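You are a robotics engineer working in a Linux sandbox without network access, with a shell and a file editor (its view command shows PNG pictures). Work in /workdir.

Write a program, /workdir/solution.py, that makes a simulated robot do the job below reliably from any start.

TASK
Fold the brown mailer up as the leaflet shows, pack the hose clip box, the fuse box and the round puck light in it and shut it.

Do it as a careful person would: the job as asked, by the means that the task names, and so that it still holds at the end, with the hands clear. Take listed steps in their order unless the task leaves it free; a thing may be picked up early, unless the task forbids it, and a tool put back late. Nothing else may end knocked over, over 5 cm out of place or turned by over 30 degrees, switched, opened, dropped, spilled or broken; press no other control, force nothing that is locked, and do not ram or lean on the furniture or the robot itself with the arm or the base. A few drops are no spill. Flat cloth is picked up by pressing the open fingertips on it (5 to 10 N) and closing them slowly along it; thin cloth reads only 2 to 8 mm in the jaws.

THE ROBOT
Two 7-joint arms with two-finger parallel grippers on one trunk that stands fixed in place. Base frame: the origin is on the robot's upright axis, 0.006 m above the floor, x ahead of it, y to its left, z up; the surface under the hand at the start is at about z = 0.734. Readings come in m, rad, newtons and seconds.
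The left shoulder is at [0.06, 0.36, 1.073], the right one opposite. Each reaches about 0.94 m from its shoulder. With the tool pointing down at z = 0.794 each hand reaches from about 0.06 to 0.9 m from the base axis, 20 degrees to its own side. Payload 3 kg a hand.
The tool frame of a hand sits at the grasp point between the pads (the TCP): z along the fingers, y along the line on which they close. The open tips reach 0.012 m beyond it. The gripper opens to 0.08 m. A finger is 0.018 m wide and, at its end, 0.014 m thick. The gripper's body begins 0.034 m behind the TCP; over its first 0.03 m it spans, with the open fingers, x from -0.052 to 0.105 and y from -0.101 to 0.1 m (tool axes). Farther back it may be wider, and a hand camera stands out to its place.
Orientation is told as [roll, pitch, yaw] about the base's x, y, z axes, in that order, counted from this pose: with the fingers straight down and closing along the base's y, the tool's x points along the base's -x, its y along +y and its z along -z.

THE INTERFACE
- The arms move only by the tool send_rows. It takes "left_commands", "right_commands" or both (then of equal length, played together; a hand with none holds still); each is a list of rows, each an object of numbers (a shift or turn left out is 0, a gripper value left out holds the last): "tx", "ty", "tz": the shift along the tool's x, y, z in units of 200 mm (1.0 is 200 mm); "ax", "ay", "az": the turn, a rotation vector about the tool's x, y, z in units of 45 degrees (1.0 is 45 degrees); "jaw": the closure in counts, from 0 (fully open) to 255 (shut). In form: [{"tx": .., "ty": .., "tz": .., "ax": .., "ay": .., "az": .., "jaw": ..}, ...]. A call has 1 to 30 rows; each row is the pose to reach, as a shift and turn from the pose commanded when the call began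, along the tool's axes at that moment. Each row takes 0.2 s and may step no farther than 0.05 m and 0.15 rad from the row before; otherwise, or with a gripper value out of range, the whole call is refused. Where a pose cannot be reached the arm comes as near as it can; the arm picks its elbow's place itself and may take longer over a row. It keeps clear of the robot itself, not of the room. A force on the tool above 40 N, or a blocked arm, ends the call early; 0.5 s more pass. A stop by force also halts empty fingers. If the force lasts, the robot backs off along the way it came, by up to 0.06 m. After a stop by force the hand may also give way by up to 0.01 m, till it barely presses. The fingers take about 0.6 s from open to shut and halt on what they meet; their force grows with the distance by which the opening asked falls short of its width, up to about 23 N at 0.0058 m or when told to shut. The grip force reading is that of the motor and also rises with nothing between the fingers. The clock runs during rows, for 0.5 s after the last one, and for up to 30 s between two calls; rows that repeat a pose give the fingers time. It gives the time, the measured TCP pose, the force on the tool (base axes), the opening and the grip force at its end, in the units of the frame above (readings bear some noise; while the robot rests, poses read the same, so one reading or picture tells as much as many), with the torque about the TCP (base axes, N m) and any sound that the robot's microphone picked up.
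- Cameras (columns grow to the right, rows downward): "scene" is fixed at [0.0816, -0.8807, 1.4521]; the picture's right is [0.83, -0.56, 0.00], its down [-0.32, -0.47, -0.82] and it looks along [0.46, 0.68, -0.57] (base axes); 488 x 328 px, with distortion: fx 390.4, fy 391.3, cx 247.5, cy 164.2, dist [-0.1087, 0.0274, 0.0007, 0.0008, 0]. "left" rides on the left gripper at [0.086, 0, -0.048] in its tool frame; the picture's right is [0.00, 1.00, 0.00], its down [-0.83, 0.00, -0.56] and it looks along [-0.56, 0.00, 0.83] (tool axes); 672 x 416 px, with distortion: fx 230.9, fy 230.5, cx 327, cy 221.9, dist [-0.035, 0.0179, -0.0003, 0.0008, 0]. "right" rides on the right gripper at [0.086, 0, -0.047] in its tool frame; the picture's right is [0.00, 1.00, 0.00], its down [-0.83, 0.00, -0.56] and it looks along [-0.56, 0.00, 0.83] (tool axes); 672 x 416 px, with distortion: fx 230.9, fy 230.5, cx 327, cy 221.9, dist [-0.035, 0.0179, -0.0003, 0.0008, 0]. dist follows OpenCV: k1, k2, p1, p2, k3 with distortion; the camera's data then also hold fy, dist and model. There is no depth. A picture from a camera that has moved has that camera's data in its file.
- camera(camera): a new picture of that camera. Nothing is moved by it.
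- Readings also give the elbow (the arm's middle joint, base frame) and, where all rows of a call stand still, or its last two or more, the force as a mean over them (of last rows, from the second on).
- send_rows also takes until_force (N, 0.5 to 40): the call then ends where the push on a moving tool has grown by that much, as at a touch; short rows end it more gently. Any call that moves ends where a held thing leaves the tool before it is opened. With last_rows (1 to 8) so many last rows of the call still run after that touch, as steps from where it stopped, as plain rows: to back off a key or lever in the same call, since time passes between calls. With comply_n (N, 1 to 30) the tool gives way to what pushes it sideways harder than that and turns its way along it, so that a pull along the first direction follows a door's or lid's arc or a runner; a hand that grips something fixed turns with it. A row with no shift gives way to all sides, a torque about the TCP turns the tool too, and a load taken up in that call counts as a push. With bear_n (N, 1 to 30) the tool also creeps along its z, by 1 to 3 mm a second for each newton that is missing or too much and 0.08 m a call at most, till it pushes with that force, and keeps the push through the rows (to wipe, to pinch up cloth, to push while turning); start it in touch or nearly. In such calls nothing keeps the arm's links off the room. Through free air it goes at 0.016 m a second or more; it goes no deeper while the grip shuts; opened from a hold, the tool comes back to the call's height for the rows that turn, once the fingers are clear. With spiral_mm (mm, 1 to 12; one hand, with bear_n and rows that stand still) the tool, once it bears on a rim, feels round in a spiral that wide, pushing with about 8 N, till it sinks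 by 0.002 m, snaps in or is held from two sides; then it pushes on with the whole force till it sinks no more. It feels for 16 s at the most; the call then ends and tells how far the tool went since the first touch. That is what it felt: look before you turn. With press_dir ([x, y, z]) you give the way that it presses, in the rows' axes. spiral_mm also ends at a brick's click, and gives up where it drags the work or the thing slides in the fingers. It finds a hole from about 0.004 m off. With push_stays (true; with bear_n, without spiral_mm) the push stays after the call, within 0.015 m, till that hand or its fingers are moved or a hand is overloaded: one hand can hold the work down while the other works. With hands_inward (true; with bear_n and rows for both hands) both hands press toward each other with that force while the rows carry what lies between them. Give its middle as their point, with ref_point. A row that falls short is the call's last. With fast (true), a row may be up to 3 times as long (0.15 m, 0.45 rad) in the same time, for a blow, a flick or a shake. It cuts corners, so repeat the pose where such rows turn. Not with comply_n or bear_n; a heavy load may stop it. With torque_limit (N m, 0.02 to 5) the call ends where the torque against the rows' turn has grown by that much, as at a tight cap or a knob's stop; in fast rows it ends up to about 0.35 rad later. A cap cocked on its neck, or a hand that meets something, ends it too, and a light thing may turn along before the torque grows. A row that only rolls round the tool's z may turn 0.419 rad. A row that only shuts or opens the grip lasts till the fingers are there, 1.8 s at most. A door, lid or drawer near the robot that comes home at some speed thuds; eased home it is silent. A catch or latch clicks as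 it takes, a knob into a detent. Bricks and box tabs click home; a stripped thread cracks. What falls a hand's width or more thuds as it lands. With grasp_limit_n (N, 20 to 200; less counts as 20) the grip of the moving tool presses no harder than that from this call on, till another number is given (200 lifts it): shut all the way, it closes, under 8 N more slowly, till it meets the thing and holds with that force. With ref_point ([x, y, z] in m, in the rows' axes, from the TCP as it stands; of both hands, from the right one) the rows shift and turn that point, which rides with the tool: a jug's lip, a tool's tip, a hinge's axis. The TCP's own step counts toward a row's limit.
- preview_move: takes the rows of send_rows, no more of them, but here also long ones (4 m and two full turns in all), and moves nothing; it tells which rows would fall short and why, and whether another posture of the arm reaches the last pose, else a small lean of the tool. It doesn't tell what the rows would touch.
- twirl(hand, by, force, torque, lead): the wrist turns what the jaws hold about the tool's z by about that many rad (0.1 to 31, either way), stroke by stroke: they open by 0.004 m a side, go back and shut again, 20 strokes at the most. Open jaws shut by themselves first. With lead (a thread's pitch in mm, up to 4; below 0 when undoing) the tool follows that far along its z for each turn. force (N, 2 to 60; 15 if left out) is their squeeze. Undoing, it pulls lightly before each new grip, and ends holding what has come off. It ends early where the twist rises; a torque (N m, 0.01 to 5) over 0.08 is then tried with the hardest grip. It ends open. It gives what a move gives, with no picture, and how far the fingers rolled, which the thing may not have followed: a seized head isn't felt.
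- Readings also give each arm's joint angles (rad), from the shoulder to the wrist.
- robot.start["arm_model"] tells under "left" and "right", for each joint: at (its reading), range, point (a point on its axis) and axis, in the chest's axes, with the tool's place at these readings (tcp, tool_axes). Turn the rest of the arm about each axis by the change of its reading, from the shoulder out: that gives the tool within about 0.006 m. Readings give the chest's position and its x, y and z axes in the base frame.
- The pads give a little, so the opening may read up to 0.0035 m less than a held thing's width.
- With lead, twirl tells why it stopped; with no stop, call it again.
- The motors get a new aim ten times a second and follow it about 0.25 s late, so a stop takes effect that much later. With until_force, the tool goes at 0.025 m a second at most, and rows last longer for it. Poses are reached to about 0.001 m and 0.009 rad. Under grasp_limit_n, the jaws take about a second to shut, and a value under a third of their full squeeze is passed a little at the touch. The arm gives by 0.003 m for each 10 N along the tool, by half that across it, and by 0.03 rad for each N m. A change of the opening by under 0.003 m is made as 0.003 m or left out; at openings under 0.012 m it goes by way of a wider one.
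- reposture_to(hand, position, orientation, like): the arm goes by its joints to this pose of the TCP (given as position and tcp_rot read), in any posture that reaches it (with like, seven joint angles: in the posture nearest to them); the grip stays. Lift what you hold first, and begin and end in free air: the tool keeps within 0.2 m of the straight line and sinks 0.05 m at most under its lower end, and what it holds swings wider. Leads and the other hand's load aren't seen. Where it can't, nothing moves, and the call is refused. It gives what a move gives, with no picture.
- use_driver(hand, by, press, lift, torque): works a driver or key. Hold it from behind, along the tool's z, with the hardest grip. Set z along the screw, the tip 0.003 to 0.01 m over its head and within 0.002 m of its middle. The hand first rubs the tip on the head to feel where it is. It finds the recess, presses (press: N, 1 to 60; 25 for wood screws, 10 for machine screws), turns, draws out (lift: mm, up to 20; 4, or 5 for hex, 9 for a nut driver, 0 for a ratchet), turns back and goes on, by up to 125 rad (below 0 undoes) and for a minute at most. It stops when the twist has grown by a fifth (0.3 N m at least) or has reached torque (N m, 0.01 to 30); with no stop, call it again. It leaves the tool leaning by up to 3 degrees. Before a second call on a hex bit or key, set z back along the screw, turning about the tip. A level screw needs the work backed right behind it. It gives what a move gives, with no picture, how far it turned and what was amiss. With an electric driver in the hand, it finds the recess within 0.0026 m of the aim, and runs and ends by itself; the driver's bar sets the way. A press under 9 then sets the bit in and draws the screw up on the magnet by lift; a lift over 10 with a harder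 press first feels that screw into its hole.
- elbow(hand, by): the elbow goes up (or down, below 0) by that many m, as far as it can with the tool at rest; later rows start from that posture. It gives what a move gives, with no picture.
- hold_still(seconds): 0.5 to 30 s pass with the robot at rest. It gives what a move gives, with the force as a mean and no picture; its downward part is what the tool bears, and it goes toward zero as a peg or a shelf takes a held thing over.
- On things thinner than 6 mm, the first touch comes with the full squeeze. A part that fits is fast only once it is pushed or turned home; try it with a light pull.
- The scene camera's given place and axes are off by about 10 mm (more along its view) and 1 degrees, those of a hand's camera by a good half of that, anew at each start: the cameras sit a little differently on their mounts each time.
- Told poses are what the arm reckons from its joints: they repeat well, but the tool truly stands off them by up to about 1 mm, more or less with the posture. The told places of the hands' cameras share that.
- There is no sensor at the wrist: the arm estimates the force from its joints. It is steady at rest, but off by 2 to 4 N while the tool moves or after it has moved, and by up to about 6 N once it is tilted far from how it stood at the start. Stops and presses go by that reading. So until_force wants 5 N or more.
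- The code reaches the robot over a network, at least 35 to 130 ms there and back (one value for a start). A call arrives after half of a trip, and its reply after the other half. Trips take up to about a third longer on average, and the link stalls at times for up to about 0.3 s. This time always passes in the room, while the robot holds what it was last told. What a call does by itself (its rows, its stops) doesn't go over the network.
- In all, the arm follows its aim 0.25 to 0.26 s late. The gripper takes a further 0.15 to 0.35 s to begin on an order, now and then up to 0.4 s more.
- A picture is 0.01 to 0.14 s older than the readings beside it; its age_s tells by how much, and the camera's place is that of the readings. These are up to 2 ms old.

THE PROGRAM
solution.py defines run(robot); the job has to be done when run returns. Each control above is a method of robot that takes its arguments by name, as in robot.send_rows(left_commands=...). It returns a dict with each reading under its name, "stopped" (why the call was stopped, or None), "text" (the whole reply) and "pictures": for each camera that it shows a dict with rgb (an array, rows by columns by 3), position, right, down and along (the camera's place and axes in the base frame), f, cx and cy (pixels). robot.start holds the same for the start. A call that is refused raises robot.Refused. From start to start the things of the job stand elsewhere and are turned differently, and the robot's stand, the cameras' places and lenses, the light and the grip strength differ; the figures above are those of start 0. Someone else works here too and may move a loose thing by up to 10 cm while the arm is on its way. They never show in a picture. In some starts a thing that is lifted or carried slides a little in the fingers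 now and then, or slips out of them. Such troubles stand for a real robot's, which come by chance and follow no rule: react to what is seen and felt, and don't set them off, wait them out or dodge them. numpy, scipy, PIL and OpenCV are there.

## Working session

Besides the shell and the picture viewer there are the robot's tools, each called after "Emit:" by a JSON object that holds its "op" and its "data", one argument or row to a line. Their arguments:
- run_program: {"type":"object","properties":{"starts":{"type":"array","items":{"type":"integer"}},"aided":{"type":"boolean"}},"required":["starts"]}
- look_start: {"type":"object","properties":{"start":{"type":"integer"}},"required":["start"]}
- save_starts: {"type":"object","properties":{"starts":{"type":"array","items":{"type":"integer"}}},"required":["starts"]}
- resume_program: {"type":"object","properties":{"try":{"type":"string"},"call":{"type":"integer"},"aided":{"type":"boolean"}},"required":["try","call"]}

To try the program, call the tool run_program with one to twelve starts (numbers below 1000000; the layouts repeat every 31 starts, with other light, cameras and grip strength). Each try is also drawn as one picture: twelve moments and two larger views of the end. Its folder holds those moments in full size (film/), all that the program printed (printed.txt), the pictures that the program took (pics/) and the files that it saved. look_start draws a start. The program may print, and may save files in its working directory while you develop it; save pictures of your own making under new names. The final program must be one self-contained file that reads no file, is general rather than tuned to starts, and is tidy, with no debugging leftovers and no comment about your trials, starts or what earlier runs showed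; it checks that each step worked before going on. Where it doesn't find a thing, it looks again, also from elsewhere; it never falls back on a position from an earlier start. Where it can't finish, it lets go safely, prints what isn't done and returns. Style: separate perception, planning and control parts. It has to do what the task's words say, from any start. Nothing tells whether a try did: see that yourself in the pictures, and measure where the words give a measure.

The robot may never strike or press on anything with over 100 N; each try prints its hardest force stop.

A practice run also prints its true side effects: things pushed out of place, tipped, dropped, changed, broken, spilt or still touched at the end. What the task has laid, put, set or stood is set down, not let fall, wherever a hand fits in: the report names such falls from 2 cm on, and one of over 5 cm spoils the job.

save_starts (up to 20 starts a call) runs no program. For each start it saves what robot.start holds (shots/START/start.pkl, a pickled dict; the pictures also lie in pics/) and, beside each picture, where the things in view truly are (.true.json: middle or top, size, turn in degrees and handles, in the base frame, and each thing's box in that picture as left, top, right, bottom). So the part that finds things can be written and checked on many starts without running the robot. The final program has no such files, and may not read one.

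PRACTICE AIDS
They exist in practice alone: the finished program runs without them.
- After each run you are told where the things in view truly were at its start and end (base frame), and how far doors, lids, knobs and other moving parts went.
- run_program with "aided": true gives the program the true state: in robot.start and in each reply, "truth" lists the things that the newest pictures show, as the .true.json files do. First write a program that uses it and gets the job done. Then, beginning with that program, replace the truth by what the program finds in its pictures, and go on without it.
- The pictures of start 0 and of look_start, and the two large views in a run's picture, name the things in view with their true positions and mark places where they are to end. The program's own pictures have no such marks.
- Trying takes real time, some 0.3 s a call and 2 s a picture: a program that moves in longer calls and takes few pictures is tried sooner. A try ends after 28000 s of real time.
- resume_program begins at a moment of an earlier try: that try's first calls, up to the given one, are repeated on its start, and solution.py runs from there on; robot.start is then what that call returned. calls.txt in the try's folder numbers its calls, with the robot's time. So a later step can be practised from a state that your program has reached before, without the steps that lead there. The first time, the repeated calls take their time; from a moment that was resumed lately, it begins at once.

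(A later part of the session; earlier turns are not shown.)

```bash
cd /workdir && cat src/b_perception.py
```

```text
# ======================================================================================================
# Perception: outlines of known shapes, fitted to the colours in the hand cameras' pictures
# ======================================================================================================


class View:
    """One picture of a hand camera, freed of distortion and sorted by colour."""

    def __init__(self, hand, picture, mount, fingers):
        self.hand, self.mount = hand, mount
        self.place = 1000 * vec(*picture["position"])
        self.axes = np.array([picture["right"], picture["down"], picture["along"]], float).T
        self.focal, self.middle = vec(picture["f"], picture.get("fy", picture["f"])), vec(picture["cx"], picture["cy"])
        lens = np.vstack([np.c_[np.diag(self.focal), self.middle], (0, 0, 1)])
        rgb = cv2.undistort(np.float32(picture["rgb"]), lens, vec(*picture.get("dist", (0, 0, 0, 0))))
        red, green, blue = cv2.split(cv2.GaussianBlur(rgb, (0, 0), 0.8) + 8)
        self.green, r, b = green, np.log(red / green), np.log(blue / green)
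        clear = (green > 14) & (cv2.dilate(self.render(fingers), np.ones((5, 5))) == 0)
        table = clear & (r < -0.06) & (b > -0.22) & (b < 0.16) & (b < -r * 0.6)
        teal = table & (r < -0.16)
        top = self._table_top(teal)
        card = clear & (r > 0.07) & (r < 0.52) & (b < -0.17)
        self.masks = {"table": table, "teal": teal, "card": card & top, "clear": clear,
                      "red": top & clear & (r > 0.65) & (b > -0.45),
                      "blue": top & clear & (b > 0.27) & (r < -0.3),
                      "white": top & clear & (abs(r) < 0.11) & (abs(b) < 0.17) & (green > 1.2 * cv2.blur(green, (151, 151)))}
        self.rgb = cv2.GaussianBlur(rgb, (0, 0), 0.6)
        self.vote = np.float32(card & top) - table

    @staticmethod
    def _table_top(teal):
        _, labels, stats, _ = cv2.connectedComponentsWithStats(cv2.erode(np.uint8(teal), np.ones((3, 3))))
        large = stats[:, cv2.CC_STAT_AREA] > 400
        large[0] = False
        top = np.zeros(teal.shape, np.uint8)
        if large.any():
            cv2.fillConvexPoly(top, cv2.convexHull(cv2.findNonZero(np.uint8(large[labels]))), 1)
        return top > 0

    def pose(self, mount=None):
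        """The camera's place and axes, corrected for how it sits on its mount (3 shifts, 3 turns)."""
        mount = self.mount if mount is None else mount
        return self.place + self.axes @ mount[:3], self.axes @ cv2.Rodrigues(np.radians(mount[3:]))[0]

    def project(self, points, mount=None):
        """Pixels and depths of points in the base frame."""
        place, axes = self.pose(mount)
        local = (points - place) @ axes
        return self.middle + self.focal * local[..., :2] / np.maximum(local[..., 2:], 5), local[..., 2]

    def on_level(self, pixels, z):
        """Where the pixels' rays meet the level z."""
        place, axes = self.pose()
        rays = np.c_[(pixels - self.middle) / self.focal, np.ones(len(pixels))] @ axes.T
        return place + rays * (z - place[2]) / np.minimum(rays[:, 2:], -1e-3)

    def render(self, solids):
        mask = np.zeros(self.green.shape, np.uint8)
        pixels = np.int32(8 * self.project(np.vstack(solids))[0])
        for part in np.split(pixels, np.cumsum([len(s) for s in solids])[:-1]):
            cv2.fillConvexPoly(mask, cv2.convexHull(part), 1, shift=3)
        return mask

    def edge_images(self, colour):
        """What lies inside an outline of that colour, what lies outside, and what falls across it."""
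        inside = np.float32(self.masks[colour])
        outside = np.float32(self.masks["table"] if colour == "card" else self.masks["clear"] & ~self.masks[colour])
        if colour == "white":
            return inside, outside, cv2.GaussianBlur(inside, (0, 0), 1)
        return inside, outside, self.rgb @ np.float32({"card": (1, 0, -1), "red": (1, -1, 0), "blue": (0, -1, 1)}[colour])


def sample(image, pixels):
    return cv2.remap(image, np.float32(pixels[..., 0]), np.float32(pixels[..., 1]), cv2.INTER_LINEAR)


def outline_samples(view, solids):
    """Points on the solids' common outline: as weights of their corners, and with outward normals."""
    corners = np.vstack(solids)
    pixels, depths = view.project(corners)
    weights, normals, hulls, first = [], [], [], 0
    for solid in solids:
        ring = first + cv2.convexHull(np.float32(pixels[first:first + len(solid)]), returnPoints=False).ravel()
        first += len(solid)
        runs = pixels[np.roll(ring, -1)] - pixels[ring]
        lengths = np.linalg.norm(runs, axis=1) + 1e-9
        outward = np.c_[runs[:, 1], -runs[:, 0]] / lengths[:, None]
        hulls.append((outward, (outward * pixels[ring]).sum(1)))
        for a, b, length, normal in zip(ring, np.roll(ring, -1), lengths, outward):
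            count = min(round(length / 6), 30) if min(depths[a], depths[b]) > 20 else 0
            block = np.zeros((count, len(corners)))
            block[:, a] = (np.arange(count) + 0.5) / max(count, 1)
            block[:, b] = 1 - block[:, a]
            weights.append(block)
            normals.append(np.tile(normal, (count, 1)))
    weights, normals = np.vstack(weights), np.vstack(normals)
    spots = view.project(weights @ corners)[0]
    keep = ((spots > 4) & (spots < vec(*view.vote.shape[::-1]) - 5)).all(1)
    for (outward, offsets), reach in itertools.product(hulls, (0.5, 4)):
        keep &= ((spots + reach * normals) @ outward.T - offsets).max(1) > 0
    return weights[keep], spots[keep], normals[keep]


def find_edges(images, spots, normals, reach):
    """How far along each normal the nearest edge lies (nan: none), and whether the spot is in plain sight."""
    steps = np.arange(-reach - 3, reach + 3.1, 0.5)
    inside, outside, level = (sample(i, spots[:, None] + steps[:, None] * normals[:, None]) for i in images)
    slope = level[:, 4:-6] - level[:, 6:-4]
    before, peak, after = slope[:, :-2], slope[:, 1:-1], slope[:, 2:]
    edge = (peak >= before) & (peak > after) & (inside[:, :-12] > 0.5) & (outside[:, 12:] > 0.5)
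    edge &= peak > 0.15 * (level[:, :-12] - level[:, 12:])
    places = steps[6:-6] + 0.25 * (after - before) / np.maximum(2 * peak - before - after, 1e-6)
    nearest = np.where(edge, abs(places), np.inf).argmin(1)
    found = np.where(edge.any(1), places[np.arange(len(spots)), nearest], np.nan)
    known = (inside + outside)[:, len(steps) // 2 + np.array([-6, 6])] > 0.5
    return found, known.all(1)


Fit = namedtuple("Fit", "state matched share")  # share: of the outline in sight, the part that lies on an edge


def fit_outline(solids, guess, slack, views, colour="card", calibrate=False, prior=None):
    """Fit the values named in slack (each with its expected spread), and if asked the cameras' mounts."""
    names, prior = list(slack), prior or guess
    images = [view.edge_images(colour) for view in views]
    extra = [0.0] * (12 if calibrate else 0)
    values, expected = vec(*(guess[n] for n in names), *extra), vec(*(prior[n] for n in names), *extra)
    spread = vec(*slack.values(), *([6, 6, 8, 0.7, 0.7, 0.7] * 2)[:len(extra)])

    def unpack(v):
        return {**guess, **dict(zip(names, v))}, dict(zip(HANDS, v[len(names):].reshape(-1, 6)))

    def across(v, edges):
        state, mounts = unpack(v)
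        corners = np.vstack(solids(state))
        return np.concatenate([(view.project(w @ corners, mounts.get(view.hand))[0] * n).sum(1) for view, w, n in edges])

    for reach in (16, 12, 8, 5, 3, 3):
        state, mounts = unpack(values)
        edges, targets, in_sight = [], [], 0
        for view, image in zip(views, images):
            view.mount[:] = mounts.get(view.hand, view.mount)
            weights, spots, normals = outline_samples(view, solids(state))
            if len(spots):
                found, known = find_edges(image, spots, normals, reach)
                hit = ~np.isnan(found)
                edges.append((view, weights[hit], normals[hit]))
                targets.append(((spots * normals).sum(1) + found)[hit])
                in_sight += (known | hit).sum()
        if sum(map(len, targets)) < 6:
            return Fit(guess, 0, 0.0)
        targets = np.concatenate(targets)
        error = targets - across(values, edges)
        slopes = np.array([(across(values + 0.01 * d, edges) - targets + error) / 0.01 for d in np.eye(len(values))]).T
        slopes[abs(slopes) < 0.05] = 0  # an edge next to a crease tells nothing of its angle
        step = np.zeros(len(values))
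        for _ in range(4):
            trust = 1 / (1 + ((error - slopes @ step) / (reach / 4)) ** 2)
            normal = slopes.T * trust @ slopes + np.diag(spread ** -2)
            step = np.linalg.solve(normal, slopes.T * trust @ error + (expected - values) / spread ** 2)
        values = values + step
    matched = int((abs(error - slopes @ step) < 1.5).sum())
    return Fit(unpack(values)[0], matched, matched / in_sight)


def cover(state, views):
    """How many more pixels of card than of table the mailer's model covers."""
    solids = mailer_solids(state)
    return sum(view.vote[view.render(solids) > 0].sum() for view in views)


def climb(guess, slack, views):
    """Move the values named in slack till the cover is best."""
    def score(state):
        return cover(state, views) - 60 * sum(abs(state[name] - guess[name]) / slack[name] for name in slack)

    state, best = guess, score(guess)
    for scale in (1, 0.5, 0.2, 0.08):
        better = True
        while better:
            better = False
            for name, way in itertools.product(slack, (1, -1)):
                trial = {**state, name: state[name] + way * scale * slack[name]}
                value = -np.inf if name in PANELS and trial[name] < min(guess[name], 0) - 5 else score(trial)
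                if value > best:
                    state, best, better = trial, value, True
    return best, state


class Table:
    """Maps of the table top: how far a place lies inside its edges, and how far from what stands on it."""

    CELL = 10
    GRID = np.stack(np.meshgrid(np.arange(0, 1300, CELL), np.arange(-1000, 1000, CELL), 0, indexing="ij"), -1)[:, :, 0]

    def __init__(self, views, blank):
        teal = np.zeros(self.GRID.shape[:2], bool)
        for view in views:
            pixels, depths = view.project(self.GRID + (0, 0, blank["z"]))
            near = np.linalg.norm(self.GRID[..., :2] - view.place[:2], axis=-1) < 800
            teal |= (sample(np.float32(view.masks["teal"]), pixels) > 0.9) & (depths > 100) & near
        free = cv2.morphologyEx(np.uint8(teal), cv2.MORPH_OPEN, np.ones((3, 3))) | self.paint(mailer_solids(blank))
        free = cv2.morphologyEx(free, cv2.MORPH_CLOSE, np.ones((3, 3)))
        _, labels, stats, _ = cv2.connectedComponentsWithStats(free)
        bare = teal & (labels == 1 + stats[1:, cv2.CC_STAT_AREA].argmax())
        top = cv2.fillConvexPoly(np.zeros_like(free), cv2.convexHull(cv2.findNonZero(np.uint8(bare))), 1)
        covered = top & ~free
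        bulky = cv2.morphologyEx(covered, cv2.MORPH_OPEN, cv2.getStructuringElement(cv2.MORPH_ELLIPSE, (11, 11)))
        standing = covered & cv2.dilate(bulky, np.ones((11, 11)))
        behind = (np.cumsum(top, axis=0) > 0) & (top == 0)
        beside = ~cv2.dilate(top, np.ones((1, 13))).any(axis=0)
        self.inside = self.distances(top > 0)
        self.room = self.distances(~((standing > 0) | behind | beside))

    @classmethod
    def cells(cls, points):
        return (points[..., :2] - cls.GRID[0, 0, :2])[..., ::-1] / cls.CELL

    @classmethod
    def paint(cls, shapes):
        """The cells under these convex shapes."""
        mask = np.zeros(cls.GRID.shape[:2], np.uint8)
        for shape in shapes:
            cv2.fillConvexPoly(mask, cv2.convexHull(np.int32(8 * cls.cells(shape))), 1, shift=3)
        return mask

    @classmethod
    def distances(cls, region):
        """For each cell, how deep it lies in the region (below 0: outside)."""
        deep, far = (cv2.distanceTransform(np.uint8(m), cv2.DIST_L2, 5).clip(0, 200) for m in (region, ~region))
        return cls.CELL * np.where(region, deep - 0.5, 0.5 - far)

    @classmethod
    def read(cls, field, points):
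        return map_coordinates(field, np.moveaxis(cls.cells(points), -1, 0)[::-1], order=1, mode="nearest")


class Scene:
    """What has been seen: the cameras' mounts, the mailer's state, the table."""

    def __init__(self):
        self.mounts = {hand: np.zeros(6) for hand in HANDS}
        self.mailer = self.table = None
        self.latched = set()  # the sides whose tabs were heard to click

    def find_blank(self, views):
        """Search the middle of the table for the flat blank, at any turn."""
        flat = {**dict.fromkeys(PANELS, 0.0), "z": TABLE_HEIGHT}
        seeds = [{**flat, "x": 550 - 75 * heading(yaw)[0], "y": y - 75 * heading(yaw)[1], "yaw": yaw}
                 for yaw in range(0, 360, 45) for y in (-100, 100)]
        rough = max((climb(seed, {"x": 50, "y": 50, "yaw": 20}, views[-2:]) for seed in seeds), key=lambda c: c[0])[1]
        return self.calibrate(views, rough, 20)

    def calibrate(self, views, blank, height_spread):
        """Fit the flat blank and both cameras' mounts to all views; true if every view agrees."""
        slack = {"x": 20, "y": 20, "yaw": 5}
        fit = fit_outline(mailer_solids, blank, {**slack, "z": height_spread}, views, calibrate=True)
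        singles = [fit_outline(mailer_solids, fit.state, slack, [view]).state for view in views]
        if fit.share < 0.7 or fit.matched < 50 * len(views) or any(apart(fit.state, s) > 5 for s in singles):
            for mount in self.mounts.values():
                mount[:] = 0
            return False
        self.mailer = fit.state
        return True

    def play(self, crease):
        """By how much a crease may have moved unseen: hardly, if its panel lies flat or is latched."""
        panel, raised = crease, False
        while panel != "base":
            panel, raised = PANELS[panel][0], raised or self.mailer[panel] > 5
        side = crease.split()[0]
        held = crease in ("front wall", "back wall") and self.latched or side in self.latched and "wing" not in crease
        return 1.5 if held else 8 if raised else 0.5

    def locate_mailer(self, views, hoped=None, likely=False):
        """Find the mailer again; hoped names creases that were worked on, with the angles aimed at."""
        hoped = hoped or {}
        slack = {"x": 20, "y": 20, "yaw": 5, **{name: self.play(name) for name in PANELS}, **dict.fromkeys(hoped, 20)}
        steps = {"x": 40, "y": 40, "yaw": 12, **dict.fromkeys(hoped, 25)}
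        shapes = [{**self.mailer, **hoped}, self.mailer][:2 if hoped else 1]
        for turns in ([0], [-60, -30, 30, 60]):
            seeds = [{**shape, "yaw": shape["yaw"] + extra} for shape in shapes for extra in turns]
            (_, rough), seed = max(((climb(seed, steps, views), seed) for seed in seeds), key=lambda c: c[0][0])
            prior = {**seed, **{name: rough[name] for name in ("x", "y", "yaw")}}
            fit = fit_outline(mailer_solids, rough, slack, views, prior=prior)
            if fit.share > 0.6 and fit.matched > 30:
                self.mailer = self.weigh_creases(fit.state, hoped, views, 100 if likely else -100)
                return True
        return False

    def weigh_creases(self, state, hoped, views, favour):
        """Where card hides card, the outline leaves an angle open: the likelier one stands unless the views deny it."""
        for crease, aim in hoped.items():
            for angle, margin in ((self.mailer[crease], favour), (aim, -favour)):
                trial = {**state, crease: angle}
                if abs(angle - state[crease]) > 15 and cover(trial, views) > cover(state, views) + margin:
                    state = trial
        return state

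    def locate_thing(self, thing, views, level=0):
        """The state of a thing that lies this far above the table, or None."""
        z, fits = self.mailer["z"] + level, []
        slack = {"x": 10, "y": 10, "yaw": 15, "oversize": 1 if thing.round else 0.1}
        for view in views:
            mask = cv2.morphologyEx(np.uint8(view.masks[thing.colour]), cv2.MORPH_OPEN, np.ones((3, 3)))
            for blob in cv2.findContours(mask, cv2.RETR_EXTERNAL, cv2.CHAIN_APPROX_SIMPLE)[0]:
                ground = view.on_level(cv2.convexHull(blob)[:, 0], z + 0.7 * thing.height)
                (x, y), sides, yaw = cv2.minAreaRect(np.float32(ground[:, :2]))
                place = vec(x, y)[None]
                if (min(sides) < 0.6 * thing.width or not 0.6 * thing.length < max(sides) < 1.7 * thing.length
                        or Table.read(self.table.inside, place) < -10 or Table.read(self.table.room, place) < 5):
                    continue
                for extra in [0] if thing.round else [0, 45, 90, 135]:
                    guess = {"x": x, "y": y, "z": z, "yaw": yaw + extra, "oversize": 0}
                    fits.append(fit_outline(thing.solids, guess, slack, views, thing.colour))
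        best = max(fits, key=lambda fit: fit.matched * fit.share, default=None)
        return best.state if best and best.share > 0.5 else None


def seat_in_hand(thing, view, pose):
    """How a held box sits: shifted away from the camera, slid down, and tilted; None if it isn't seen."""
    def solids(seat):
        corners = (thing.body() - (0, 0, GRIP_HEIGHT)) @ turn(1, seat["tilt"]).T + (seat["shift"], 0, -TIP - seat["drop"])
        return [corners @ (pose.axes @ CARRY.T @ FINGERS_DOWN).T + pose.place]
    slack = {"shift": 10, "drop": 2, "tilt": 8}
    fits = [fit_outline(solids, {"shift": shift, "drop": 0, "tilt": 0}, slack, [view], thing.colour) for shift in (0, -8, 8)]
    best = max(fits, key=lambda fit: fit.matched)
    return best.state if best.share > 0.4 else None


TABLE_HEIGHT = 740  # only where the search for the true height begins


def apart(one, other):
    """How far two places of the mailer differ, at most, over its base."""
    return np.linalg.norm(Frame.of(one).outward(BASE) - Frame.of(other).outward(BASE), axis=1).max()
```

```bash
cd /workdir && cat dev/det.py | head -30; cat last.sh sum.sh; ls runs | tail -15; grep -n "STEP\|SEE\|While" runs/071_start322/out.txt | cut -c1-260 | tail -20
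```

```text
exec(open('/workdir/dev/rp.py').read())
# det.py run first last : details from log.pkl in the true mailer frame at first
r=Run(sys.argv[1]); a,b=int(sys.argv[2]),int(sys.argv[3]); F=None; old={}; oldp={}
for e in r.L['log']:
    T={t['name']:t for t in e.get('truth',[])}; m=T.get('brown mailer')
    if not a<=e['n']<=b or not m: continue
    F=F or Frame(1000*m['centre'][0],1000*m['centre'][1],m['yaw']+90,r.scene(a).mailer['z']); o=f"[{e['n']}]"
    for h in HANDS:
        p=F.inward(1000*vec(*e[h+'_position']))
        if np.linalg.norm(p-oldp.get(h,0))>1: o+=' %s(%.0f %.0f %.0f) F(%.0f %.0f %.0f) g%.0f'%(h[0].upper(),*p,*(vec(*e[h+'_wrist_force'])@F.axes),e[h+'_finger_gap']*1000); oldp[h]=p
    A={''.join(w[0] for w in n[13:].split()):t['now'] for n,t in T.items() if 'now' in t}; ch={k:v for k,v in A.items() if abs(v-old.get(k,0))>1.4}; old.update(ch)
    print(o,'M',np.round(F.inward(1000*vec(*m['centre']))).astype(int),round(wrap(m['yaw']+90-F.yaw)),*[f'{k}={v:.0f}' for k,v in ch.items()],(e['stopped'] or '')[:18],e.get('heard',''))
#!/bin/bash
# print out.txt of the newest run
d=$(ls -d /workdir/runs/* | sort -V | tail -1); echo $d; tail -n ${1:-100} $d/out.txt | cut -c1-${2:-260}; tail -n 8 $d/printed.txt
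#!/bin/bash
# sum.sh N : digest of the newest N runs
for d in $(ls -d /workdir/runs/* | sort -V | tail -${1:-12}); do echo "## $(basename $d): $(grep -E '^SURVEY' $d/out.txt | cut -c8-50)"; grep -E "^While|^STOPPED|^FINISHED|Error|FAILED|SHORT|LIMIT|blocked" $d/out.txt | sed -e "s/ (the readings.*//; s/the force on the tool passed its limit at/LIMIT/" | grep -v "^While.*LIMIT" | cut -c1-${2:-170} | head -${3:-8}; tail -1 $d/out.txt | grep -E "^STOPPED|^FINISHED" | cut -c1-8 >/dev/null; done
069_start10
069_start104
069_start20
069_start26
069_start29
069_start6
070_start316
071_start312
071_start315
071_start317
071_start319
071_start321
071_start322
071_start325
071_start326
16:  [42] SEE2  [485.2 153.7   7.9] |M 1 -1 -1 y0| 272/1.00
26:  [63] SEE2  [512.1 139.5   0.3] |M 1 -0 -1 y-0| 286/0.99
31:  [70] SEE1  [512.6 140.2   0.2] |M 0 -1 -1 y-0| 87/0.99
41:  [88] SEE2  [515.4 138.9   0.7] |M 1 0 -1 y0| 270/0.93 F=84(84) Lfe=-0(-7) Rfe=-0(-7)
46:  [95] SEE1  [515.4 138.9   0.4] |M -0 -1 -1 y1| 86/1.00
51:  [105] SEE2  [459.4 119.3   4.8] |M 1 -0 -1 y0| 276/0.99 Rfe=-0(-7)
56:  [112] SEE1  [460.  119.    4.7] |M 1 -0 -1 y0| 73/1.00
63:  [127] SEE2  [459.1 118.6   5.2] |M -0 -1 -1 y-0| 273/0.99 tuck=20(19) Rfe=-0(-7)
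69:  [133] SEE1  [458.8 118.    5.4] |M 0 -0 -1 y-0| 89/1.00
81:  [153] SEE2  [460.2 119.2   5. ] |M 1 -0 -1 y0| 323/0.95 B=85(86) lid=6(5) tuck=19(20) Lbe=-0(-7) Rbe=-0(-7)
86:  [159] SEE1  [459.5 118.6   4.8] |M 0 -1 -1 y0| 46/1.00
91:  [169] SEE2  [509.6  40.3   0.1] |M 0 -0 -1 y-0| 246/0.99
96:  [176] SEE1  [509.8  38.4  -0.2] |M 0 1 -1 y0| 76/1.00
111:  [203] SEE4  [509.4  27.3   0. ] |M 1 -0 -1 y-0| 473/0.94 B=67(67) Lfe=-7(-7) Lbe=74(74)
116:  [210] SEE1  [510.4  27.4  -0.3] |M -1 -0 0 y0| 87/0.99
121:  [220] SEE2  [509.2  39.9  -0.2] |M -0 0 -1 y0| 251/0.97
131:  [238] SEE2 FAILED [509.2  39.9  -0.2] |M -24 21 44 y-7 t43| 103/0.39 B=68(62)
132:  [241] SEE2 FAILED [509.2  39.9  -0.2] |M -24 21 44 y-7 t43| 73/0.30 B=68(62)
133:  [244] SEE2 FAILED [509.2  39.9  -0.2] |M -24 21 44 y-7 t43| 64/0.23 B=68(62)
```

```bash
cd /workdir && cat dev/rp.py; cat dev/shim.py
```

```text
"""load a run's pictures as Views"""
import sys,glob,pickle,numpy as np,cv2
from PIL import Image
exec(''.join(open(f).read() for f in sorted(glob.glob('/workdir/src/*.py'))))
np.set_printoptions(precision=1,suppress=True,linewidth=200)
class Run:
    def __init__(s,name):
        s.d=glob.glob(f'/workdir/runs/{name}')[0]; s.L=pickle.load(open(s.d+'/log.pkl','rb')); s.pics=s.L['pics']; s.marks=s.L['marks']
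    def scene(s,n):
        k=max([k for k in s.marks if k<=n] or [min(s.marks)]); S=s.marks[k]; sc=Scene(); sc.mailer,sc.mounts,sc.latched=dict(S['mailer']),S['mounts'],set(S['latched'])
        sc.table=Table.__new__(Table); sc.table.inside,sc.table.room=np.float32(S['inside']),np.float32(S['room']); return sc
    def file(s,n): return sorted(glob.glob(s.d+'/pics/*.png'),key=lambda f:int(f.split('/')[-1].split('_')[0]))[sorted(s.pics).index(n)-len(s.pics)]
    def rgb(s,n): return np.array(Image.open(s.file(n)).convert('RGB'))
    def show(s,ns,masks=True,out='/tmp/m.png',solids=None):
        rows=[]
        for n in ns:
            v=s.view(n); im=s.rgb(n)
            if solids is not None:
                d=s.pics[n][1]; K=np.array([[d['f'],0,d['cx']],[0,d['fy'],d['cy']],[0,0,1]]); im=cv2.undistort(im,K,np.array(d['dist']))
                for so in solids: cv2.polylines(im,[cv2.convexHull(np.int32(v.project(so)[0]))],True,(255,255,0),1)
            m=v.masks; k=np.uint8(np.clip(np.dstack([m['red']*255+m['card']*140+m['white']*255,m['table']*90+m['teal']*40+m['card']*90+m['white']*255,m['blue']*255+m['white']*255]),0,255))
            rows.append(np.vstack([im,k]) if masks else im)
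        while len(rows)%2 and len(rows)>1: rows.append(rows[0]*0)
        Image.fromarray(np.vstack([np.hstack(rows[i:i+2]) for i in range(0,len(rows),2)])).save(out)
    def view(s,n):
        cam,data,pose,truth=s.pics[n]; return View(cam,{**data,'rgb':s.rgb(n)},s.scene(n).mounts[cam],finger_solids(Pose(*pose)))
    def truth(s,n): return s.pics[n][3]


# ---------------- development shim ----------------
import pickle, sys, base64, zlib, traceback, builtins
_LOG=open('out.txt','w')
def print(*a): _LOG.write(' '.join(map(str,a))+'\n'); _LOG.flush()
np.set_printoptions(precision=1,suppress=True,linewidth=200)
_SH={'front wall':'F','back wall':'B','lid':'lid','tuck flap':'tuck','tuck':'tuck'}
for _s in HANDS:
    for _a,_b in {'front ear':'fe','back ear':'be','outer wall':'o','wall top':'t','inner wall':'i','lid wing':'w','wing':'w'}.items(): _SH[_s+' '+_a]=_s[0].upper()+_b
class Spy:
    def __init__(s,robot,n):
        s.quiet=0; s.r=robot; s.start=robot.start; s.Refused=robot.Refused; s.n=n; s.truth={}; s.log=[]; s.job=None; s.ang={}; s.note(robot.start); s.pics={}; s.last=robot.start
    def note(s,r): s.truth={t['name']:t for t in r.get('truth',[])}
    def angles(s): return {_SH[n[13:]]:t['now'] for n,t in s.truth.items() if 'now' in t}
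    def merr(s):
        m=s.truth.get('brown mailer'); st=s.job.scene.mailer
        if not(m and st): return ''
        p=Frame.of(st).inward(1000*vec(*m['centre'])); return f'|M {p[0]:.0f} {p[1]:.0f} {p[2]-1.5:.0f} y{wrap(m["yaw"]+90-st["yaw"]):.0f}'+(f' t{m["tilt"]}' if m['tilt'] else '')+'|'
    def sync(s):
        m=s.truth['brown mailer']; s.job.scene.mailer.update(x=1000*m['centre'][0],y=1000*m['centre'][1],yaw=wrap(m['yaw']+90))
    def camera(s,camera):
        r=s.r.camera(camera=camera); s.n+=1; s.note(r); p=r['pictures'][camera]
        if p: s.pics[s.n]=(camera,{k:v for k,v in p.items() if k!='rgb'},tuple(s.job.link.pose(camera)) if camera!='scene' else None,s.truth)
        return r
    def __getattr__(s,name):
        def call(**kw):
            r=getattr(s.r,name)(**kw); s.n+=1; s.note(r); s.log.append({'n':s.n,**{k:v for k,v in r.items() if k!='pictures'}})
            f=sys._getframe(1); sub=''
            while f.f_back and not isinstance(f.f_locals.get('self'),Job): sub=f.f_code.co_name; f=f.f_back
            ex=[l.replace("the force on the tool changed by as much as was asked; the commanded pose now lies on the row's line, as far along as the tool got",'TOUCH').replace('; the commanded pose is now the measured one','').replace('the force on the tool passed its limit at','LIMIT').replace(' (the readings are from after the stop)','').replace('out of reach, approached as far as the arm can','SHORT') for l in r['text'].split('\n') if l and not l.startswith(('t:','left_','right_','chest','left joints','right joints','stops so far'))]
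            if getattr(s,'quiet',0) and not ex: return r
            if f.f_code.co_name in('move_pair','stand_by','withdraw') and not ex: return r
            st=s.job.scene.mailer; F=Frame.of(st) if st else Frame(); o=f'[{s.n}] {f.f_code.co_name}+{f.f_lineno-f.f_code.co_firstlineno}.{sub}'
            for h in HANDS:
                if h+'_commands' in kw or name=='hold_still':
                    o+=' %s(%.0f %.0f %.1f) F(%.0f %.0f %.0f) g%.1f'%(h[0].upper(),*F.inward(1000*vec(*r[h+'_position'])),*(vec(*r.get(h+'_mean force',r[h+'_wrist_force']))@F.axes),r[h+'_finger_gap']*1000)
            a=s.angles(); ch={k:v for k,v in a.items() if abs(v-s.ang.get(k,0))>1.4}; s.ang.update(ch)
            print(o,s.merr(),*[f'{k}={v:.0f}' for k,v in sorted(ch.items())],*ex); return r
        return call
def run(robot):
    spy=Spy(robot,RESUME[0] if RESUME else 0); job=spy.job=Job(spy); steps=job.steps(); marks={}; fits=[]; first=0
    loc=Scene.locate_mailer; fo=fit_outline; lastfit=[None]
    def fit2(*a,**k): lastfit[0]=fo(*a,**k); return lastfit[0]
    globals()['fit_outline']=fit2
    def locate(self,views,hoped=None,likely=False):
        before=dict(self.mailer); ok=loc(self,views,hoped,likely); m=self.mailer; a={**spy.ang,**spy.angles()}; fits.append((spy.n,len(views),before,hoped,set(self.latched),a))
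        f=lastfit[0]
        print(f'  [{spy.n}] SEE{len(views)}','' if ok else 'FAILED',place_of(m),spy.merr(),f'{f.matched}/{f.share:.2f}' if f else '',*[f'{_SH[k]}={m[k]:.0f}'+(f'({a[_SH[k]]:.0f})' if _SH[k] in a else '') for k in PANELS if len(views)>1 and (k in (hoped or {}) or abs(m[k]-a.get(_SH[k],m[k]))>5)]); return ok
    Scene.locate_mailer=locate
    sih=seat_in_hand
    def seat2(thing,view,pose):
        r=sih(thing,view,pose); t=spy.truth.get(thing.name); print(f'  [{spy.n}] SEAT',r and vec(*r.values()),t and (1000*vec(*t['centre'])-pose.place)@pose.axes@FINGERS_DOWN+(0,0,22-thing.height/2),t and t['tilt']); return r
    globals()['seat_in_hand']=seat2
    lt=Scene.locate_thing; said=set()
    def lt2(self,thing,views,level=0):
        r=lt(self,thing,views,level); t=spy.truth.get(thing.name)
        e=r and t and np.linalg.norm(place_of(r)[:2]-1000*vec(*t['centre'])[:2])
        if (t and not r or e and e>4 or level) and (spy.n,thing,level) not in said:
            said.add((spy.n,thing,level)); F=Frame.of(self.mailer); print(f'  [{spy.n}] THING',thing.colour,level,r and F.inward(Frame.of(r).origin),'true',t and F.inward(1000*vec(*t['centre'])),t and t['tilt'])
        return r
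    Scene.locate_thing=lt2
    def mark(): marks[spy.n]=dict(step=cur[0],mailer=dict(job.scene.mailer),mounts=job.scene.mounts,latched=set(job.scene.latched),inside=np.int16(job.scene.table.inside),room=np.int16(np.clip(job.scene.table.room,-200,300)))
    cur=[0]
    try:
        if RESUME:
            S=pickle.loads(zlib.decompress(base64.b64decode(RESUME[1]))); first=S['step']; sc=job.scene; sc.mailer,sc.mounts,sc.latched=S['mailer'],S['mounts'],S['latched']
            sc.table=Table.__new__(Table); sc.table.inside,sc.table.room=np.float32(S['inside']),np.float32(S['room']); S.get('nolook') or job.look()
        else:
            job.survey(); print('SURVEY',place_of(job.scene.mailer),round(job.scene.mailer['z'],1),spy.merr(),*job.scene.mounts.values(),'sites',*[s.choose(job.scene.table) for s in SITES])
        if experiment: experiment(job,spy); return
        for i,step in list(enumerate(steps))[first:LAST+1]:
            cur[0]=i; mark(); print(f'== {i} {step.name} @{spy.n}'); job.perform(step)
        print('FINISHED')
    except Setback as e: print('STOPPED',e)
    except Exception: print(traceback.format_exc())
    finally: pickle.dump(dict(log=spy.log,marks=marks,pics=spy.pics,fits=fits),open('log.pkl','wb'))
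```

```bash
cd /workdir && sed -n 92,131p runs/071_start322/out.txt | cut -c1-220; python3 dev/det.py 071_start322 220 238
```

```text
  [169] THING blue 0 None true [ 137.1 -154.5    8.9] 0
[173] grip_card+1.approach R(-76 -92 92.0) F(-0 0 -0) g49.7 |M 0 -0 -1 y-0|
[174] grip_card+2.creep R(-71 -78 53.9) F(-0 1 2) g49.7 |M 0 -0 -1 y-0|
[175] grip_card+3.set_gap R(-71 -78 53.9) F(-0 0 3) g2.9 |M 0 -1 -1 y-0| F=82
  [176] SEE1  [509.8  38.4  -0.2] |M 0 1 -1 y0| 76/1.00
[177] grip_front_wall+5.follow R(-65 -79 54.4) F(-1 -0 1) g2.9 |M -1 -1 -1 y-0| F=90
[178] fold_ears+3.bear_down R(-64 -78 54.3) F(-4 -1 15) g2.9 |M -1 -0 -1 y-0|
[179] lead_round+4.approach L(54 208 33.4) F(1 -0 -0) g64.0 |M 0 -0 -1 y-0|
[180] lead_round+5.creep L(55 159 24.1) F(1 1 1) g64.0 |M 0 -0 -1 y-0|
[181] lead_round+6.follow L(53 52 67.6) F(0 1 1) g26.2 |M 1 -13 -1 y-1| B=62 Lbe=129
[182] lead_round+7.wait L(53 52 68.0) F(0 1 1) g26.2 R(-64 -77 46.5) F(-2 0 15) g2.9 |M 1 -14 -1 y-1|
[183] lead_round+8.follow L(22 101 68.9) F(1 -1 1) g26.2 |M 0 -13 -1 y-0| B=67 Lbe=74
[184] fold_ears+9.rise L(21 102 107.9) F(3 -0 1) g26.2 |M 0 -13 -1 y-0|
[185] fold_ears+10.travel L(-19 130 110.4) F(2 -2 -1) g0.0 |M 0 -13 -1 y-0|
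[186] fold_ears+15.travel L(-94 155 93.2) F(2 -0 -0) g0.0 |M 0 -13 -1 y-0|
[187] fold_ears+16.creep L(-94 157 52.6) F(1 -1 -0) g0.0 |M 0 -13 -1 y-0|
[188] fold_ears+17.follow L(-31 74 52.0) F(1 -0 -1) g0.0 |M 0 -13 -1 y-0|
[189] fold_ears+18.wait L(-31 74 52.2) F(1 -0 -1) g0.0 R(-64 -77 46.0) F(-1 0 14) g2.9 |M 0 -13 -1 y-0|
[190] fold_ears+19.follow L(-22 131 52.3) F(1 -1 1) g0.0 |M 0 -13 -1 y-0|
  [203] SEE4  [509.4  27.3   0. ] |M 1 -0 -1 y-0| 473/0.94 B=67(67) Lfe=-7(-7) Lbe=74(74)
  [203] THING blue 0 None true [ 137.4 -141.4    8.9] 0
[207] grip_card+1.approach L(-76 17 95.3) F(1 -0 1) g49.9 |M 1 -0 -1 y-0| F=84
[208] grip_card+2.creep L(-70 25 53.5) F(1 -0 1) g49.9 |M 1 -0 -1 y-0|
[209] grip_card+3.set_gap L(-70 25 53.8) F(1 -1 2) g2.9 |M -0 -0 0 y-0|
  [210] SEE1  [510.4  27.4  -0.3] |M -1 -0 0 y0| 87/0.99
[211] grip_front_wall+5.follow L(-64 25 54.0) F(2 -2 -1) g2.9 |M -0 -0 0 y-0| F=90
[212] slide_by_wall+7.play L(-64 38 54.0) F(2 -1 -1) g2.9 |M -0 13 -1 y-0|
[213] slide_by_wall+10.set_gap L(-64 38 53.9) F(2 -1 -1) g45.1 |M -0 13 -1 y-0| F=84
[214] slide_by_wall+11.travel L(-94 37 133.3) F(2 0 0) g45.1 |M -0 13 -1 y-0|
  [220] SEE2  [509.2  39.9  -0.2] |M -0 0 -1 y0| 251/0.97
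[223] pick+6.approach R(139 -154 125.0) F(5 -1 12) g79.6 |M 1 0 1 y0 t1| lid=7
[225] pick+11.travel R(135 -156 39.4) F(-1 -1 -1) g69.5 |M -15 19 53 y-7 t55| B=62 Rbe=-4 lid=3
[226] pick+12.creep R(138 -154 21.9) F(1 0 2) g69.5 |M -15 19 53 y-7 t55|
[227] pick+13.set_gap R(137 -154 21.9) F(1 0 2) g44.7 |M -16 20 53 y-8 t55|
[228] carry+3.follow R(137 -154 45.2) F(1 -0 -1) g44.7 |M -25 21 44 y-7 t43|
[229] carry+3.follow R(155 -292 45.0) F(2 1 0) g44.7 |M -24 21 44 y-7 t43|
[230] carry+3.follow R(172 -269 45.7) F(-0 0 -0) g44.7 |M -24 21 44 y-7 t43|
[231] set_down+2.probe R(172 -269 23.1) F(-0 0 1) g44.7 |M -24 21 44 y-7 t43|
[232] set_down+3.set_gap R(172 -269 23.0) F(-1 0 2) g69.7 |M -24 21 44 y-7 t43|
  [238] SEE2 FAILED [509.2  39.9  -0.2] |M -24 21 44 y-7 t43| 103/0.39 B=68(62)
[221] L(11 310 340) F(1 1 -2) g80 R(11 -310 340) F(-1 1 1) g80 M [0 0 1] 0 tf=20 lbe=74 lfe=-7 rbe=-7 rfe=-7  
[222] M [0 0 1] 0  
[223] R(139 -154 125) F(5 -1 12) g80 M [1 0 3] 0 l=7 bw=66 fw=84  
[225] R(135 -156 39) F(-1 -1 -1) g70 M [-15  19  55] -7 rbe=-4 l=3 bw=62  
[226] R(138 -154 22) F(1 0 2) g70 M [-15  19  55] -7  
[227] M [-16  20  55] -8  
[228] R(137 -154 45) F(1 -0 -1) g45 M [-25  21  46] -7  
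[229] R(154 -292 45) F(2 0 0) g45 M [-24  21  46] -7  
[230] R(171 -270 46) F(-0 0 -0) g45 M [-24  21  46] -7  
[231] R(172 -270 23) F(-0 0 1) g45 M [-24  21  46] -7  
[232] M [-24  21  46] -7  
[233] R(171 -270 35) F(1 -0 -1) g70 M [-24  21  46] -7  
[234] R(171 -270 340) F(0 1 1) g70 M [-24  21  46] -7  
[235] R(11 -310 340) F(1 1 -0) g80 M [-24  21  46] -7  
[236] L(-49 150 340) F(0 3 -2) g80 R(-50 -150 339) F(0 -2 2) g80 M [-24  21  46] -7  
```

```bash
cd /workdir && grep -n "def back_ear" -A 32 src/c_planning.py
```

```text
280:def back_ear(bend, back):
281-    return fork(bend, back, 100, [[-10, 20, 40, 55, 70, 90, 110, 150],
282-                                  [-96, -85, -70, -50, -28, -5, 0, 0],
283-                                  [1, 1, 1, 3, 5, 8, 12, 19],
284-                                  [-25, -25, -22, -18, -12, -8, -6, -6],
285-                                  [46, 46, 46, 46, 44, 42, 42, 43],
286-                                  [21, 21, 27, 33, 41, 46, 47, 47],
287-                                  [64, 45, 26, 26, 26, 26, 26, 26]])
288-
289-
290-def wing(bend):
291-    return fork(bend, 89, 92, [[-10, 20, 40, 55, 70, 90, 110, 135, 162],
292-                               [-96, -85, -70, -50, -28, -5, 0, 0, 0],
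293-                               [-1, -1, -1, 1, 4, 7, 12, 18, 29],
294-                               [-28, -28, -26, -22, -15, -8, -6, -6, -6],
295-                               [48, 48, 48, 48, 48, 48, 48, 48, 49],
296-                               [144, 144, 148, 152, 154, 154, 152, 148, 144],
297-                               [40, 32, 24, 24, 24, 24, 24, 24, 24]])
298-
299-
300-def front_ear(bend):
301-    """The shut fingers behind the front ear: with one corner up to 90 degrees, then with the other."""
302-    radius, (c, s) = np.interp(bend, [0, 90, 90.1, 130], [46, 55, 38, 48]), heading(bend)
303-    point = (-64 + radius * s - CARD / 2 * c, 100 + radius * c + CARD / 2 * s, 42)
304-    return put((-9 if bend <= 90 else 9, -FINGER, TIP), point, attitude(0, 0, -5), 0)
305-
306-
307-class SideWall:
308-    """The inner wall is bent up first; a fingertip on it then rolls the whole side over the ears."""
309-
310-    GAP = 66
311-    SPOT = (0, -GAP / 2 - FINGER, TIP)
312-
```

```bash
cd /workdir && sed -n 1,190p src/c_planning.py; grep -n "THING\|==\|pick+6\|set_down+2" runs/071_start322/out.txt | cut -c1-200
```

```text
# ======================================================================================================
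# Planning: where to work, and the hands' paths (in the mailer's frame, for its left side)
# ======================================================================================================

CRUISE = 340  # a height that clears the raised lid and the leaflet
CRUISE_REACH = 715  # how far from its shoulder a hand gets at that height
UPRIGHT_REACH = 760  # and how far on the table, before it has to lean
SHOULDER = {hand: vec(60, 360 * sign) for hand, sign in SIGN.items()}


def short(value, wanted):
    return np.maximum(wanted - value, 0)


def rim(points, spacing=30):
    """Points all round the convex hull of these, as seen from above."""
    ring = cv2.convexHull(np.float32(np.asarray(points)[:, :2]))[:, 0]
    sides = [np.linspace(a, b, int(np.linalg.norm(b - a) / spacing) + 1, endpoint=False)
             for a, b in zip(ring, np.roll(ring, -1, axis=0))]
    return np.pad(np.vstack(sides), ((0, 0), (0, 1)))


def spread_over(places, points):
    """The points of the mailer's frame in the base frame, for each place (x, y, yaw) of the mailer."""
    points, (x, y, yaw) = np.asarray(points, float), np.asarray(places, float).T[:, :, None]
    c, s = np.cos(np.radians(yaw)), np.sin(np.radians(yaw))
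    return np.stack([x + c * points[:, 0] - s * points[:, 1], y + s * points[:, 0] + c * points[:, 1]], -1)


def place_of(state):
    return vec(state["x"], state["y"], wrap(state["yaw"]))


def card_plan(state):
    """The outlines of the mailer's panels in its own frame."""
    return [rim(solid) for solid in mailer_solids({**state, "x": 0, "y": 0, "yaw": 0})]


class Site(namedtuple("Site", "home leeway wrists rests hands tips")):
    """What a step asks of the mailer's place: the best one (x, y, yaw) and how far off it may be, where the
    wrists have to reach, what must lie on the table, and the room for the hands and for their tips."""

    def cost(self, table, places):
        cost = 10 * (((places - self.home) / self.leeway) ** 2).sum(1)
        for hand, *spot in self.wrists:
            reach = np.linalg.norm(spread_over(places, [spot])[:, 0] - SHOULDER[hand], axis=1)
            cost += 3 * (short(reach, 335) + short(795, reach))
        cost += 3 * short(Table.read(table.inside, spread_over(places, self.rests)).min(1), 12)
        return cost + 5 * short(Table.read(table.room, spread_over(places, rim(self.hands))).min(1), 20)

    def choose(self, table, present=None, slack=0):
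        """The place to work at: the present one if its cost is within the slack of the best one's."""
        offsets = list(itertools.product(range(-100, 101, 10), range(-140, 281, 20), range(-20, 21, 5)))
        places = self.home + np.array(offsets, float)
        costs = self.cost(table, places)
        if present is not None and self.cost(table, present[None])[0] < costs.min() + slack:
            return present
        return places[costs.argmin()]

    def mirrored(self):
        def flip(points):
            return [(u, -v) for u, v in points]
        wrists = [(OTHER[hand], u, -v) for hand, u, v in self.wrists]
        return Site(self.home, self.leeway, wrists, flip(self.rests), flip(self.hands), flip(self.tips))


FRONT_SITE = Site((470, 20, 0), (60, 50, 6), [], [(-150, -30), (-150, 30), (30, -125), (30, 125)],
                  [(-60, 250), (60, 250), (230, 152), (319, 88), (319, -88), (230, -152), (60, -250), (-60, -250)],
                  rectangle(-260, 0, -105, 105))
BACK_SITE = Site((450, 40, 0), (40, 70, 8), [(LEFT, 315, 20), (RIGHT, 0, -250)], [(-63, -224), (-30, 100)],
                 [(-100, -340), (20, -340), (105, -250), (300, -100), (450, -30), (450, 90), (60, 250)],
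                 rectangle(300, 365, 0, 70))
LEFT_SITE = Site((540, 0, 0), (40, 70, 6), [(LEFT, -31, 301), (RIGHT, -65, -130)], [(-64, -100), (-45, 275)],
                 [(-60, -250), (60, -250), (170, -150), (290, 40), (170, 350), (0, 405), (-60, 405)],
                 rectangle(-45, 90, 100, 350))
SIDE_SITE = {LEFT: LEFT_SITE, RIGHT: LEFT_SITE.mirrored()}
BOX_SITE = Site((540, 0, 0), (40, 70, 6), [(LEFT, 70, 0), (RIGHT, 70, 0)], rectangle(-64, 64, -103, 103),
                [(-60, -370), (30, -370), (150, -260), (150, 260), (30, 370), (-60, 370)], rectangle(-64, 64, -103, 103))
SHUT_SITE = Site((510, -10, 90), (40, 60, 6), [(LEFT, 300, 0), (RIGHT, 110, 0)], rectangle(-85, 85, -103, 103),
                 [(-190, -70), (-190, 110), (340, 105), (340, -105), (-64, -105)], rectangle(-85, 260, -103, 103))
SITES = (FRONT_SITE, BACK_SITE, *SIDE_SITE.values(), BOX_SITE, SHUT_SITE)
NOTCH_PLAY = 5  # by which the blank lags behind the fingers that steer it
HUB = (20, 0)  # round this point of the blank, card reaches at least 135 mm in all directions


def plan_slide(table, state, goal):
    """Places (x, y, yaw) by which the mailer gets to the goal, on the table and clear of the leaflet."""
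    start, card = place_of(state), np.vstack(card_plan(state))
    least = min(25, Table.read(table.room, spread_over([start, goal], card)).min() - 2)
    best = (np.inf, None)
    for total in {wrap(goal[2] - start[2] + bias) - bias for bias in (-40, 40)}:
        end = vec(goal[0], goal[1], start[2] + total)
        for dx, dy, part in itertools.product(range(-80, 121, 40), range(-80, 201, 40), (0, 0.5, 1)):
            via = vec(*((start + end)[:2] / 2 + (dx, dy)), start[2] + part * total)
            lengths = [np.linalg.norm((via - other) * (1, 1, 2.3)) for other in (start, end)]
            route = np.vstack([np.linspace(start, via, int(lengths[0] / 15) + 1, endpoint=False),
                               np.linspace(via, end, int(lengths[1] / 15) + 2)])
            swept = spread_over(route, card)
            lacking = (short(Table.read(table.room, swept).min(), least) + short(swept[..., 0].min(), 200) / 3
                       + short(Table.read(table.inside, spread_over(route, [HUB])).min(), 100) / 3)
            best = min(best, (sum(lengths) + 20 * lacking, route), key=lambda option: option[0])
    return best[1]


def notch_paths(route):
    """Paths for the shut fingers in two opposite notches of the flat blank, as far as the hands can follow it."""
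    last_step = route[-1] - route[-2]
    route = np.vstack([route, route[-1] + NOTCH_PLAY * last_step / max(np.linalg.norm(last_step * (1, 1, 3.4)), 1)])

    def track(hand, corner):
        yaw, poses = -60 * SIGN[hand], []
        for place in route:
            c, s = abs(heading(place[2] - yaw))
            notch = SIGN[hand] * corner * (68 + 9 * c + FINGER * s, 163 + 9 * s + FINGER * c)
            point = spread_over([place], [notch])[0, 0]
            out = point - SHOULDER[hand]
            axes = attitude(yaw, *out * max(0, 1 - UPRIGHT_REACH / np.linalg.norm(out)) / 3.5)
            poses.append(put((0, 0, TIP), (*point, CARD / 2 + abs(axes[2, :2]) @ (9, FINGER)), axes, 0))
        return poses

    options = []
    for corner in itertools.product((1, -1), repeat=2):
        paths = {hand: track(hand, vec(*corner)) for hand in HANDS}
        spans = vec(*(left.place[1] - right.place[1] for left, right in zip(*paths.values())))
        reach = np.array([[np.linalg.norm(pose.place[:2] - SHOULDER[hand]) for pose in paths[hand]] for hand in HANDS])
        count = np.cumprod((spans > 70) & (reach.max(0) < 835)).sum()
        merit = (count > 3 and reach[:, 0].max() < UPRIGHT_REACH + 15, count, spans[:count].sum())
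        options.append((merit, {hand: path[:count] for hand, path in paths.items()}))
    return max(options, key=lambda option: option[0])[1]


def zone_of(state, route, site):
    """The cells that the card and the steering fingers sweep along the route, and the fingertips at its end."""
    notches = [rectangle(-100, 100, -195, 195)] if len(route) > 1 and state["front wall"] < 60 else []
    shapes = [shape for part in card_plan(state) + notches for shape in spread_over(route, part)]
    return Table.paint([*shapes, *spread_over(route[-1:], site.tips)]) > 0


def parking_place(table, zone, spot, neighbours, hand):
    """The nearest free place on the table, outside the zone."""
    grid = Table.GRID[..., :2]
    reach = np.linalg.norm(grid - SHOULDER[hand], axis=-1)
    lacking = (2 * short(Table.distances(~zone), 70) + 3 * short(table.inside, 65) + short(table.room, 115)
               + short(reach, 350) + short(730, reach)
               + sum(short(np.linalg.norm(grid - other, axis=-1), 115) for other in neighbours))
    return grid.reshape(-1, 2)[(np.linalg.norm(grid - spot, axis=-1) + 20 * lacking).argmin()]


def headroom(table, mailer):
    """A map of the distance from all that stands up: the leaflet and the raised panels."""
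    raised = [solid for solid in mailer_solids(mailer) if solid[:, 2].max() > mailer["z"] + 40]
    return np.minimum(table.room, Table.distances(Table.paint(raised) == 0) - 10)


def grip_yaw(room, thing, state, neighbours, hand):
    """The hand's yaw for taking a thing across its width, with the most room for body and fingers."""
    easy = -20 * SIGN[hand]

    def cost(yaw):
        place = [(state["x"], state["y"], yaw)]
        body, fingers = spread_over(place, rim(HAND_PLAN)), spread_over(place, [(0, -45), (0, 45)])
        lacking = short(Table.read(room, body).min(), 5)
        lacking += sum(short(np.linalg.norm(fingers - other, axis=-1).min(), 58) for other in neighbours)
        return 10 * lacking + abs(yaw - easy)

    yaws = range(-240, 241, 20) if thing.round else [wrap(state["yaw"], 180) + extra for extra in (-180, 0, 180)]
    return min((yaw for yaw in yaws if -190 < yaw * SIGN[hand] < 65), key=cost)


def detour(room, start, end):
    """A point by which the hand gets from start to end with room to turn."""
    def cost(via):
        line = np.vstack([np.linspace(start, via, 10), np.linspace(via, end, 10)])
        return short(Table.read(room, line), 120).sum() + np.linalg.norm(via - (start + end) / 2) / 2
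    return min(((start + end) / 2 + offset for offset in itertools.product((0, -40, -80), range(-80, 81, 40))), key=cost)


def spine(back, lid, tuck, along):
    """(u, z) of the outer face, this far along back wall, lid and tuck when their creases are so bent."""
    point, angle = vec(64, CARD / 2), 0
    for length, bend in ((68, back), (124.7, lid), (np.inf, tuck)):
        angle += bend
        point = point + min(along, length) * heading(angle)
        along -= length
        if along <= 0:
            break
    return point + CARD / 2 * heading(angle - 90)


def flank(outer, top, inner, along):
6:== 0 raise the front wall @25
7:[27] pick+6.approach L(151 227 119.4) F(3 -1 -0) g80.1 |M 0 -1 -1 y0|
14:[35] set_down+2.probe L(157 298 22.0) F(-1 -2 -1) g53.2 |M 0 -1 -1 y0|
42:== 1 ease the tuck's crease @88
64:== 2 raise the back wall @127
82:== 3 fold in the left ears @153
92:  [169] THING blue 0 None true [ 137.1 -154.5    8.9] 0
112:  [203] THING blue 0 None true [ 137.4 -141.4    8.9] 0
122:[223] pick+6.approach R(139 -154 125.0) F(5 -1 12) g79.6 |M 1 0 1 y0 t1| lid=7
129:[231] set_down+2.probe R(172 -269 23.1) F(-0 0 1) g44.7 |M -24 21 44 y-7 t43|
```

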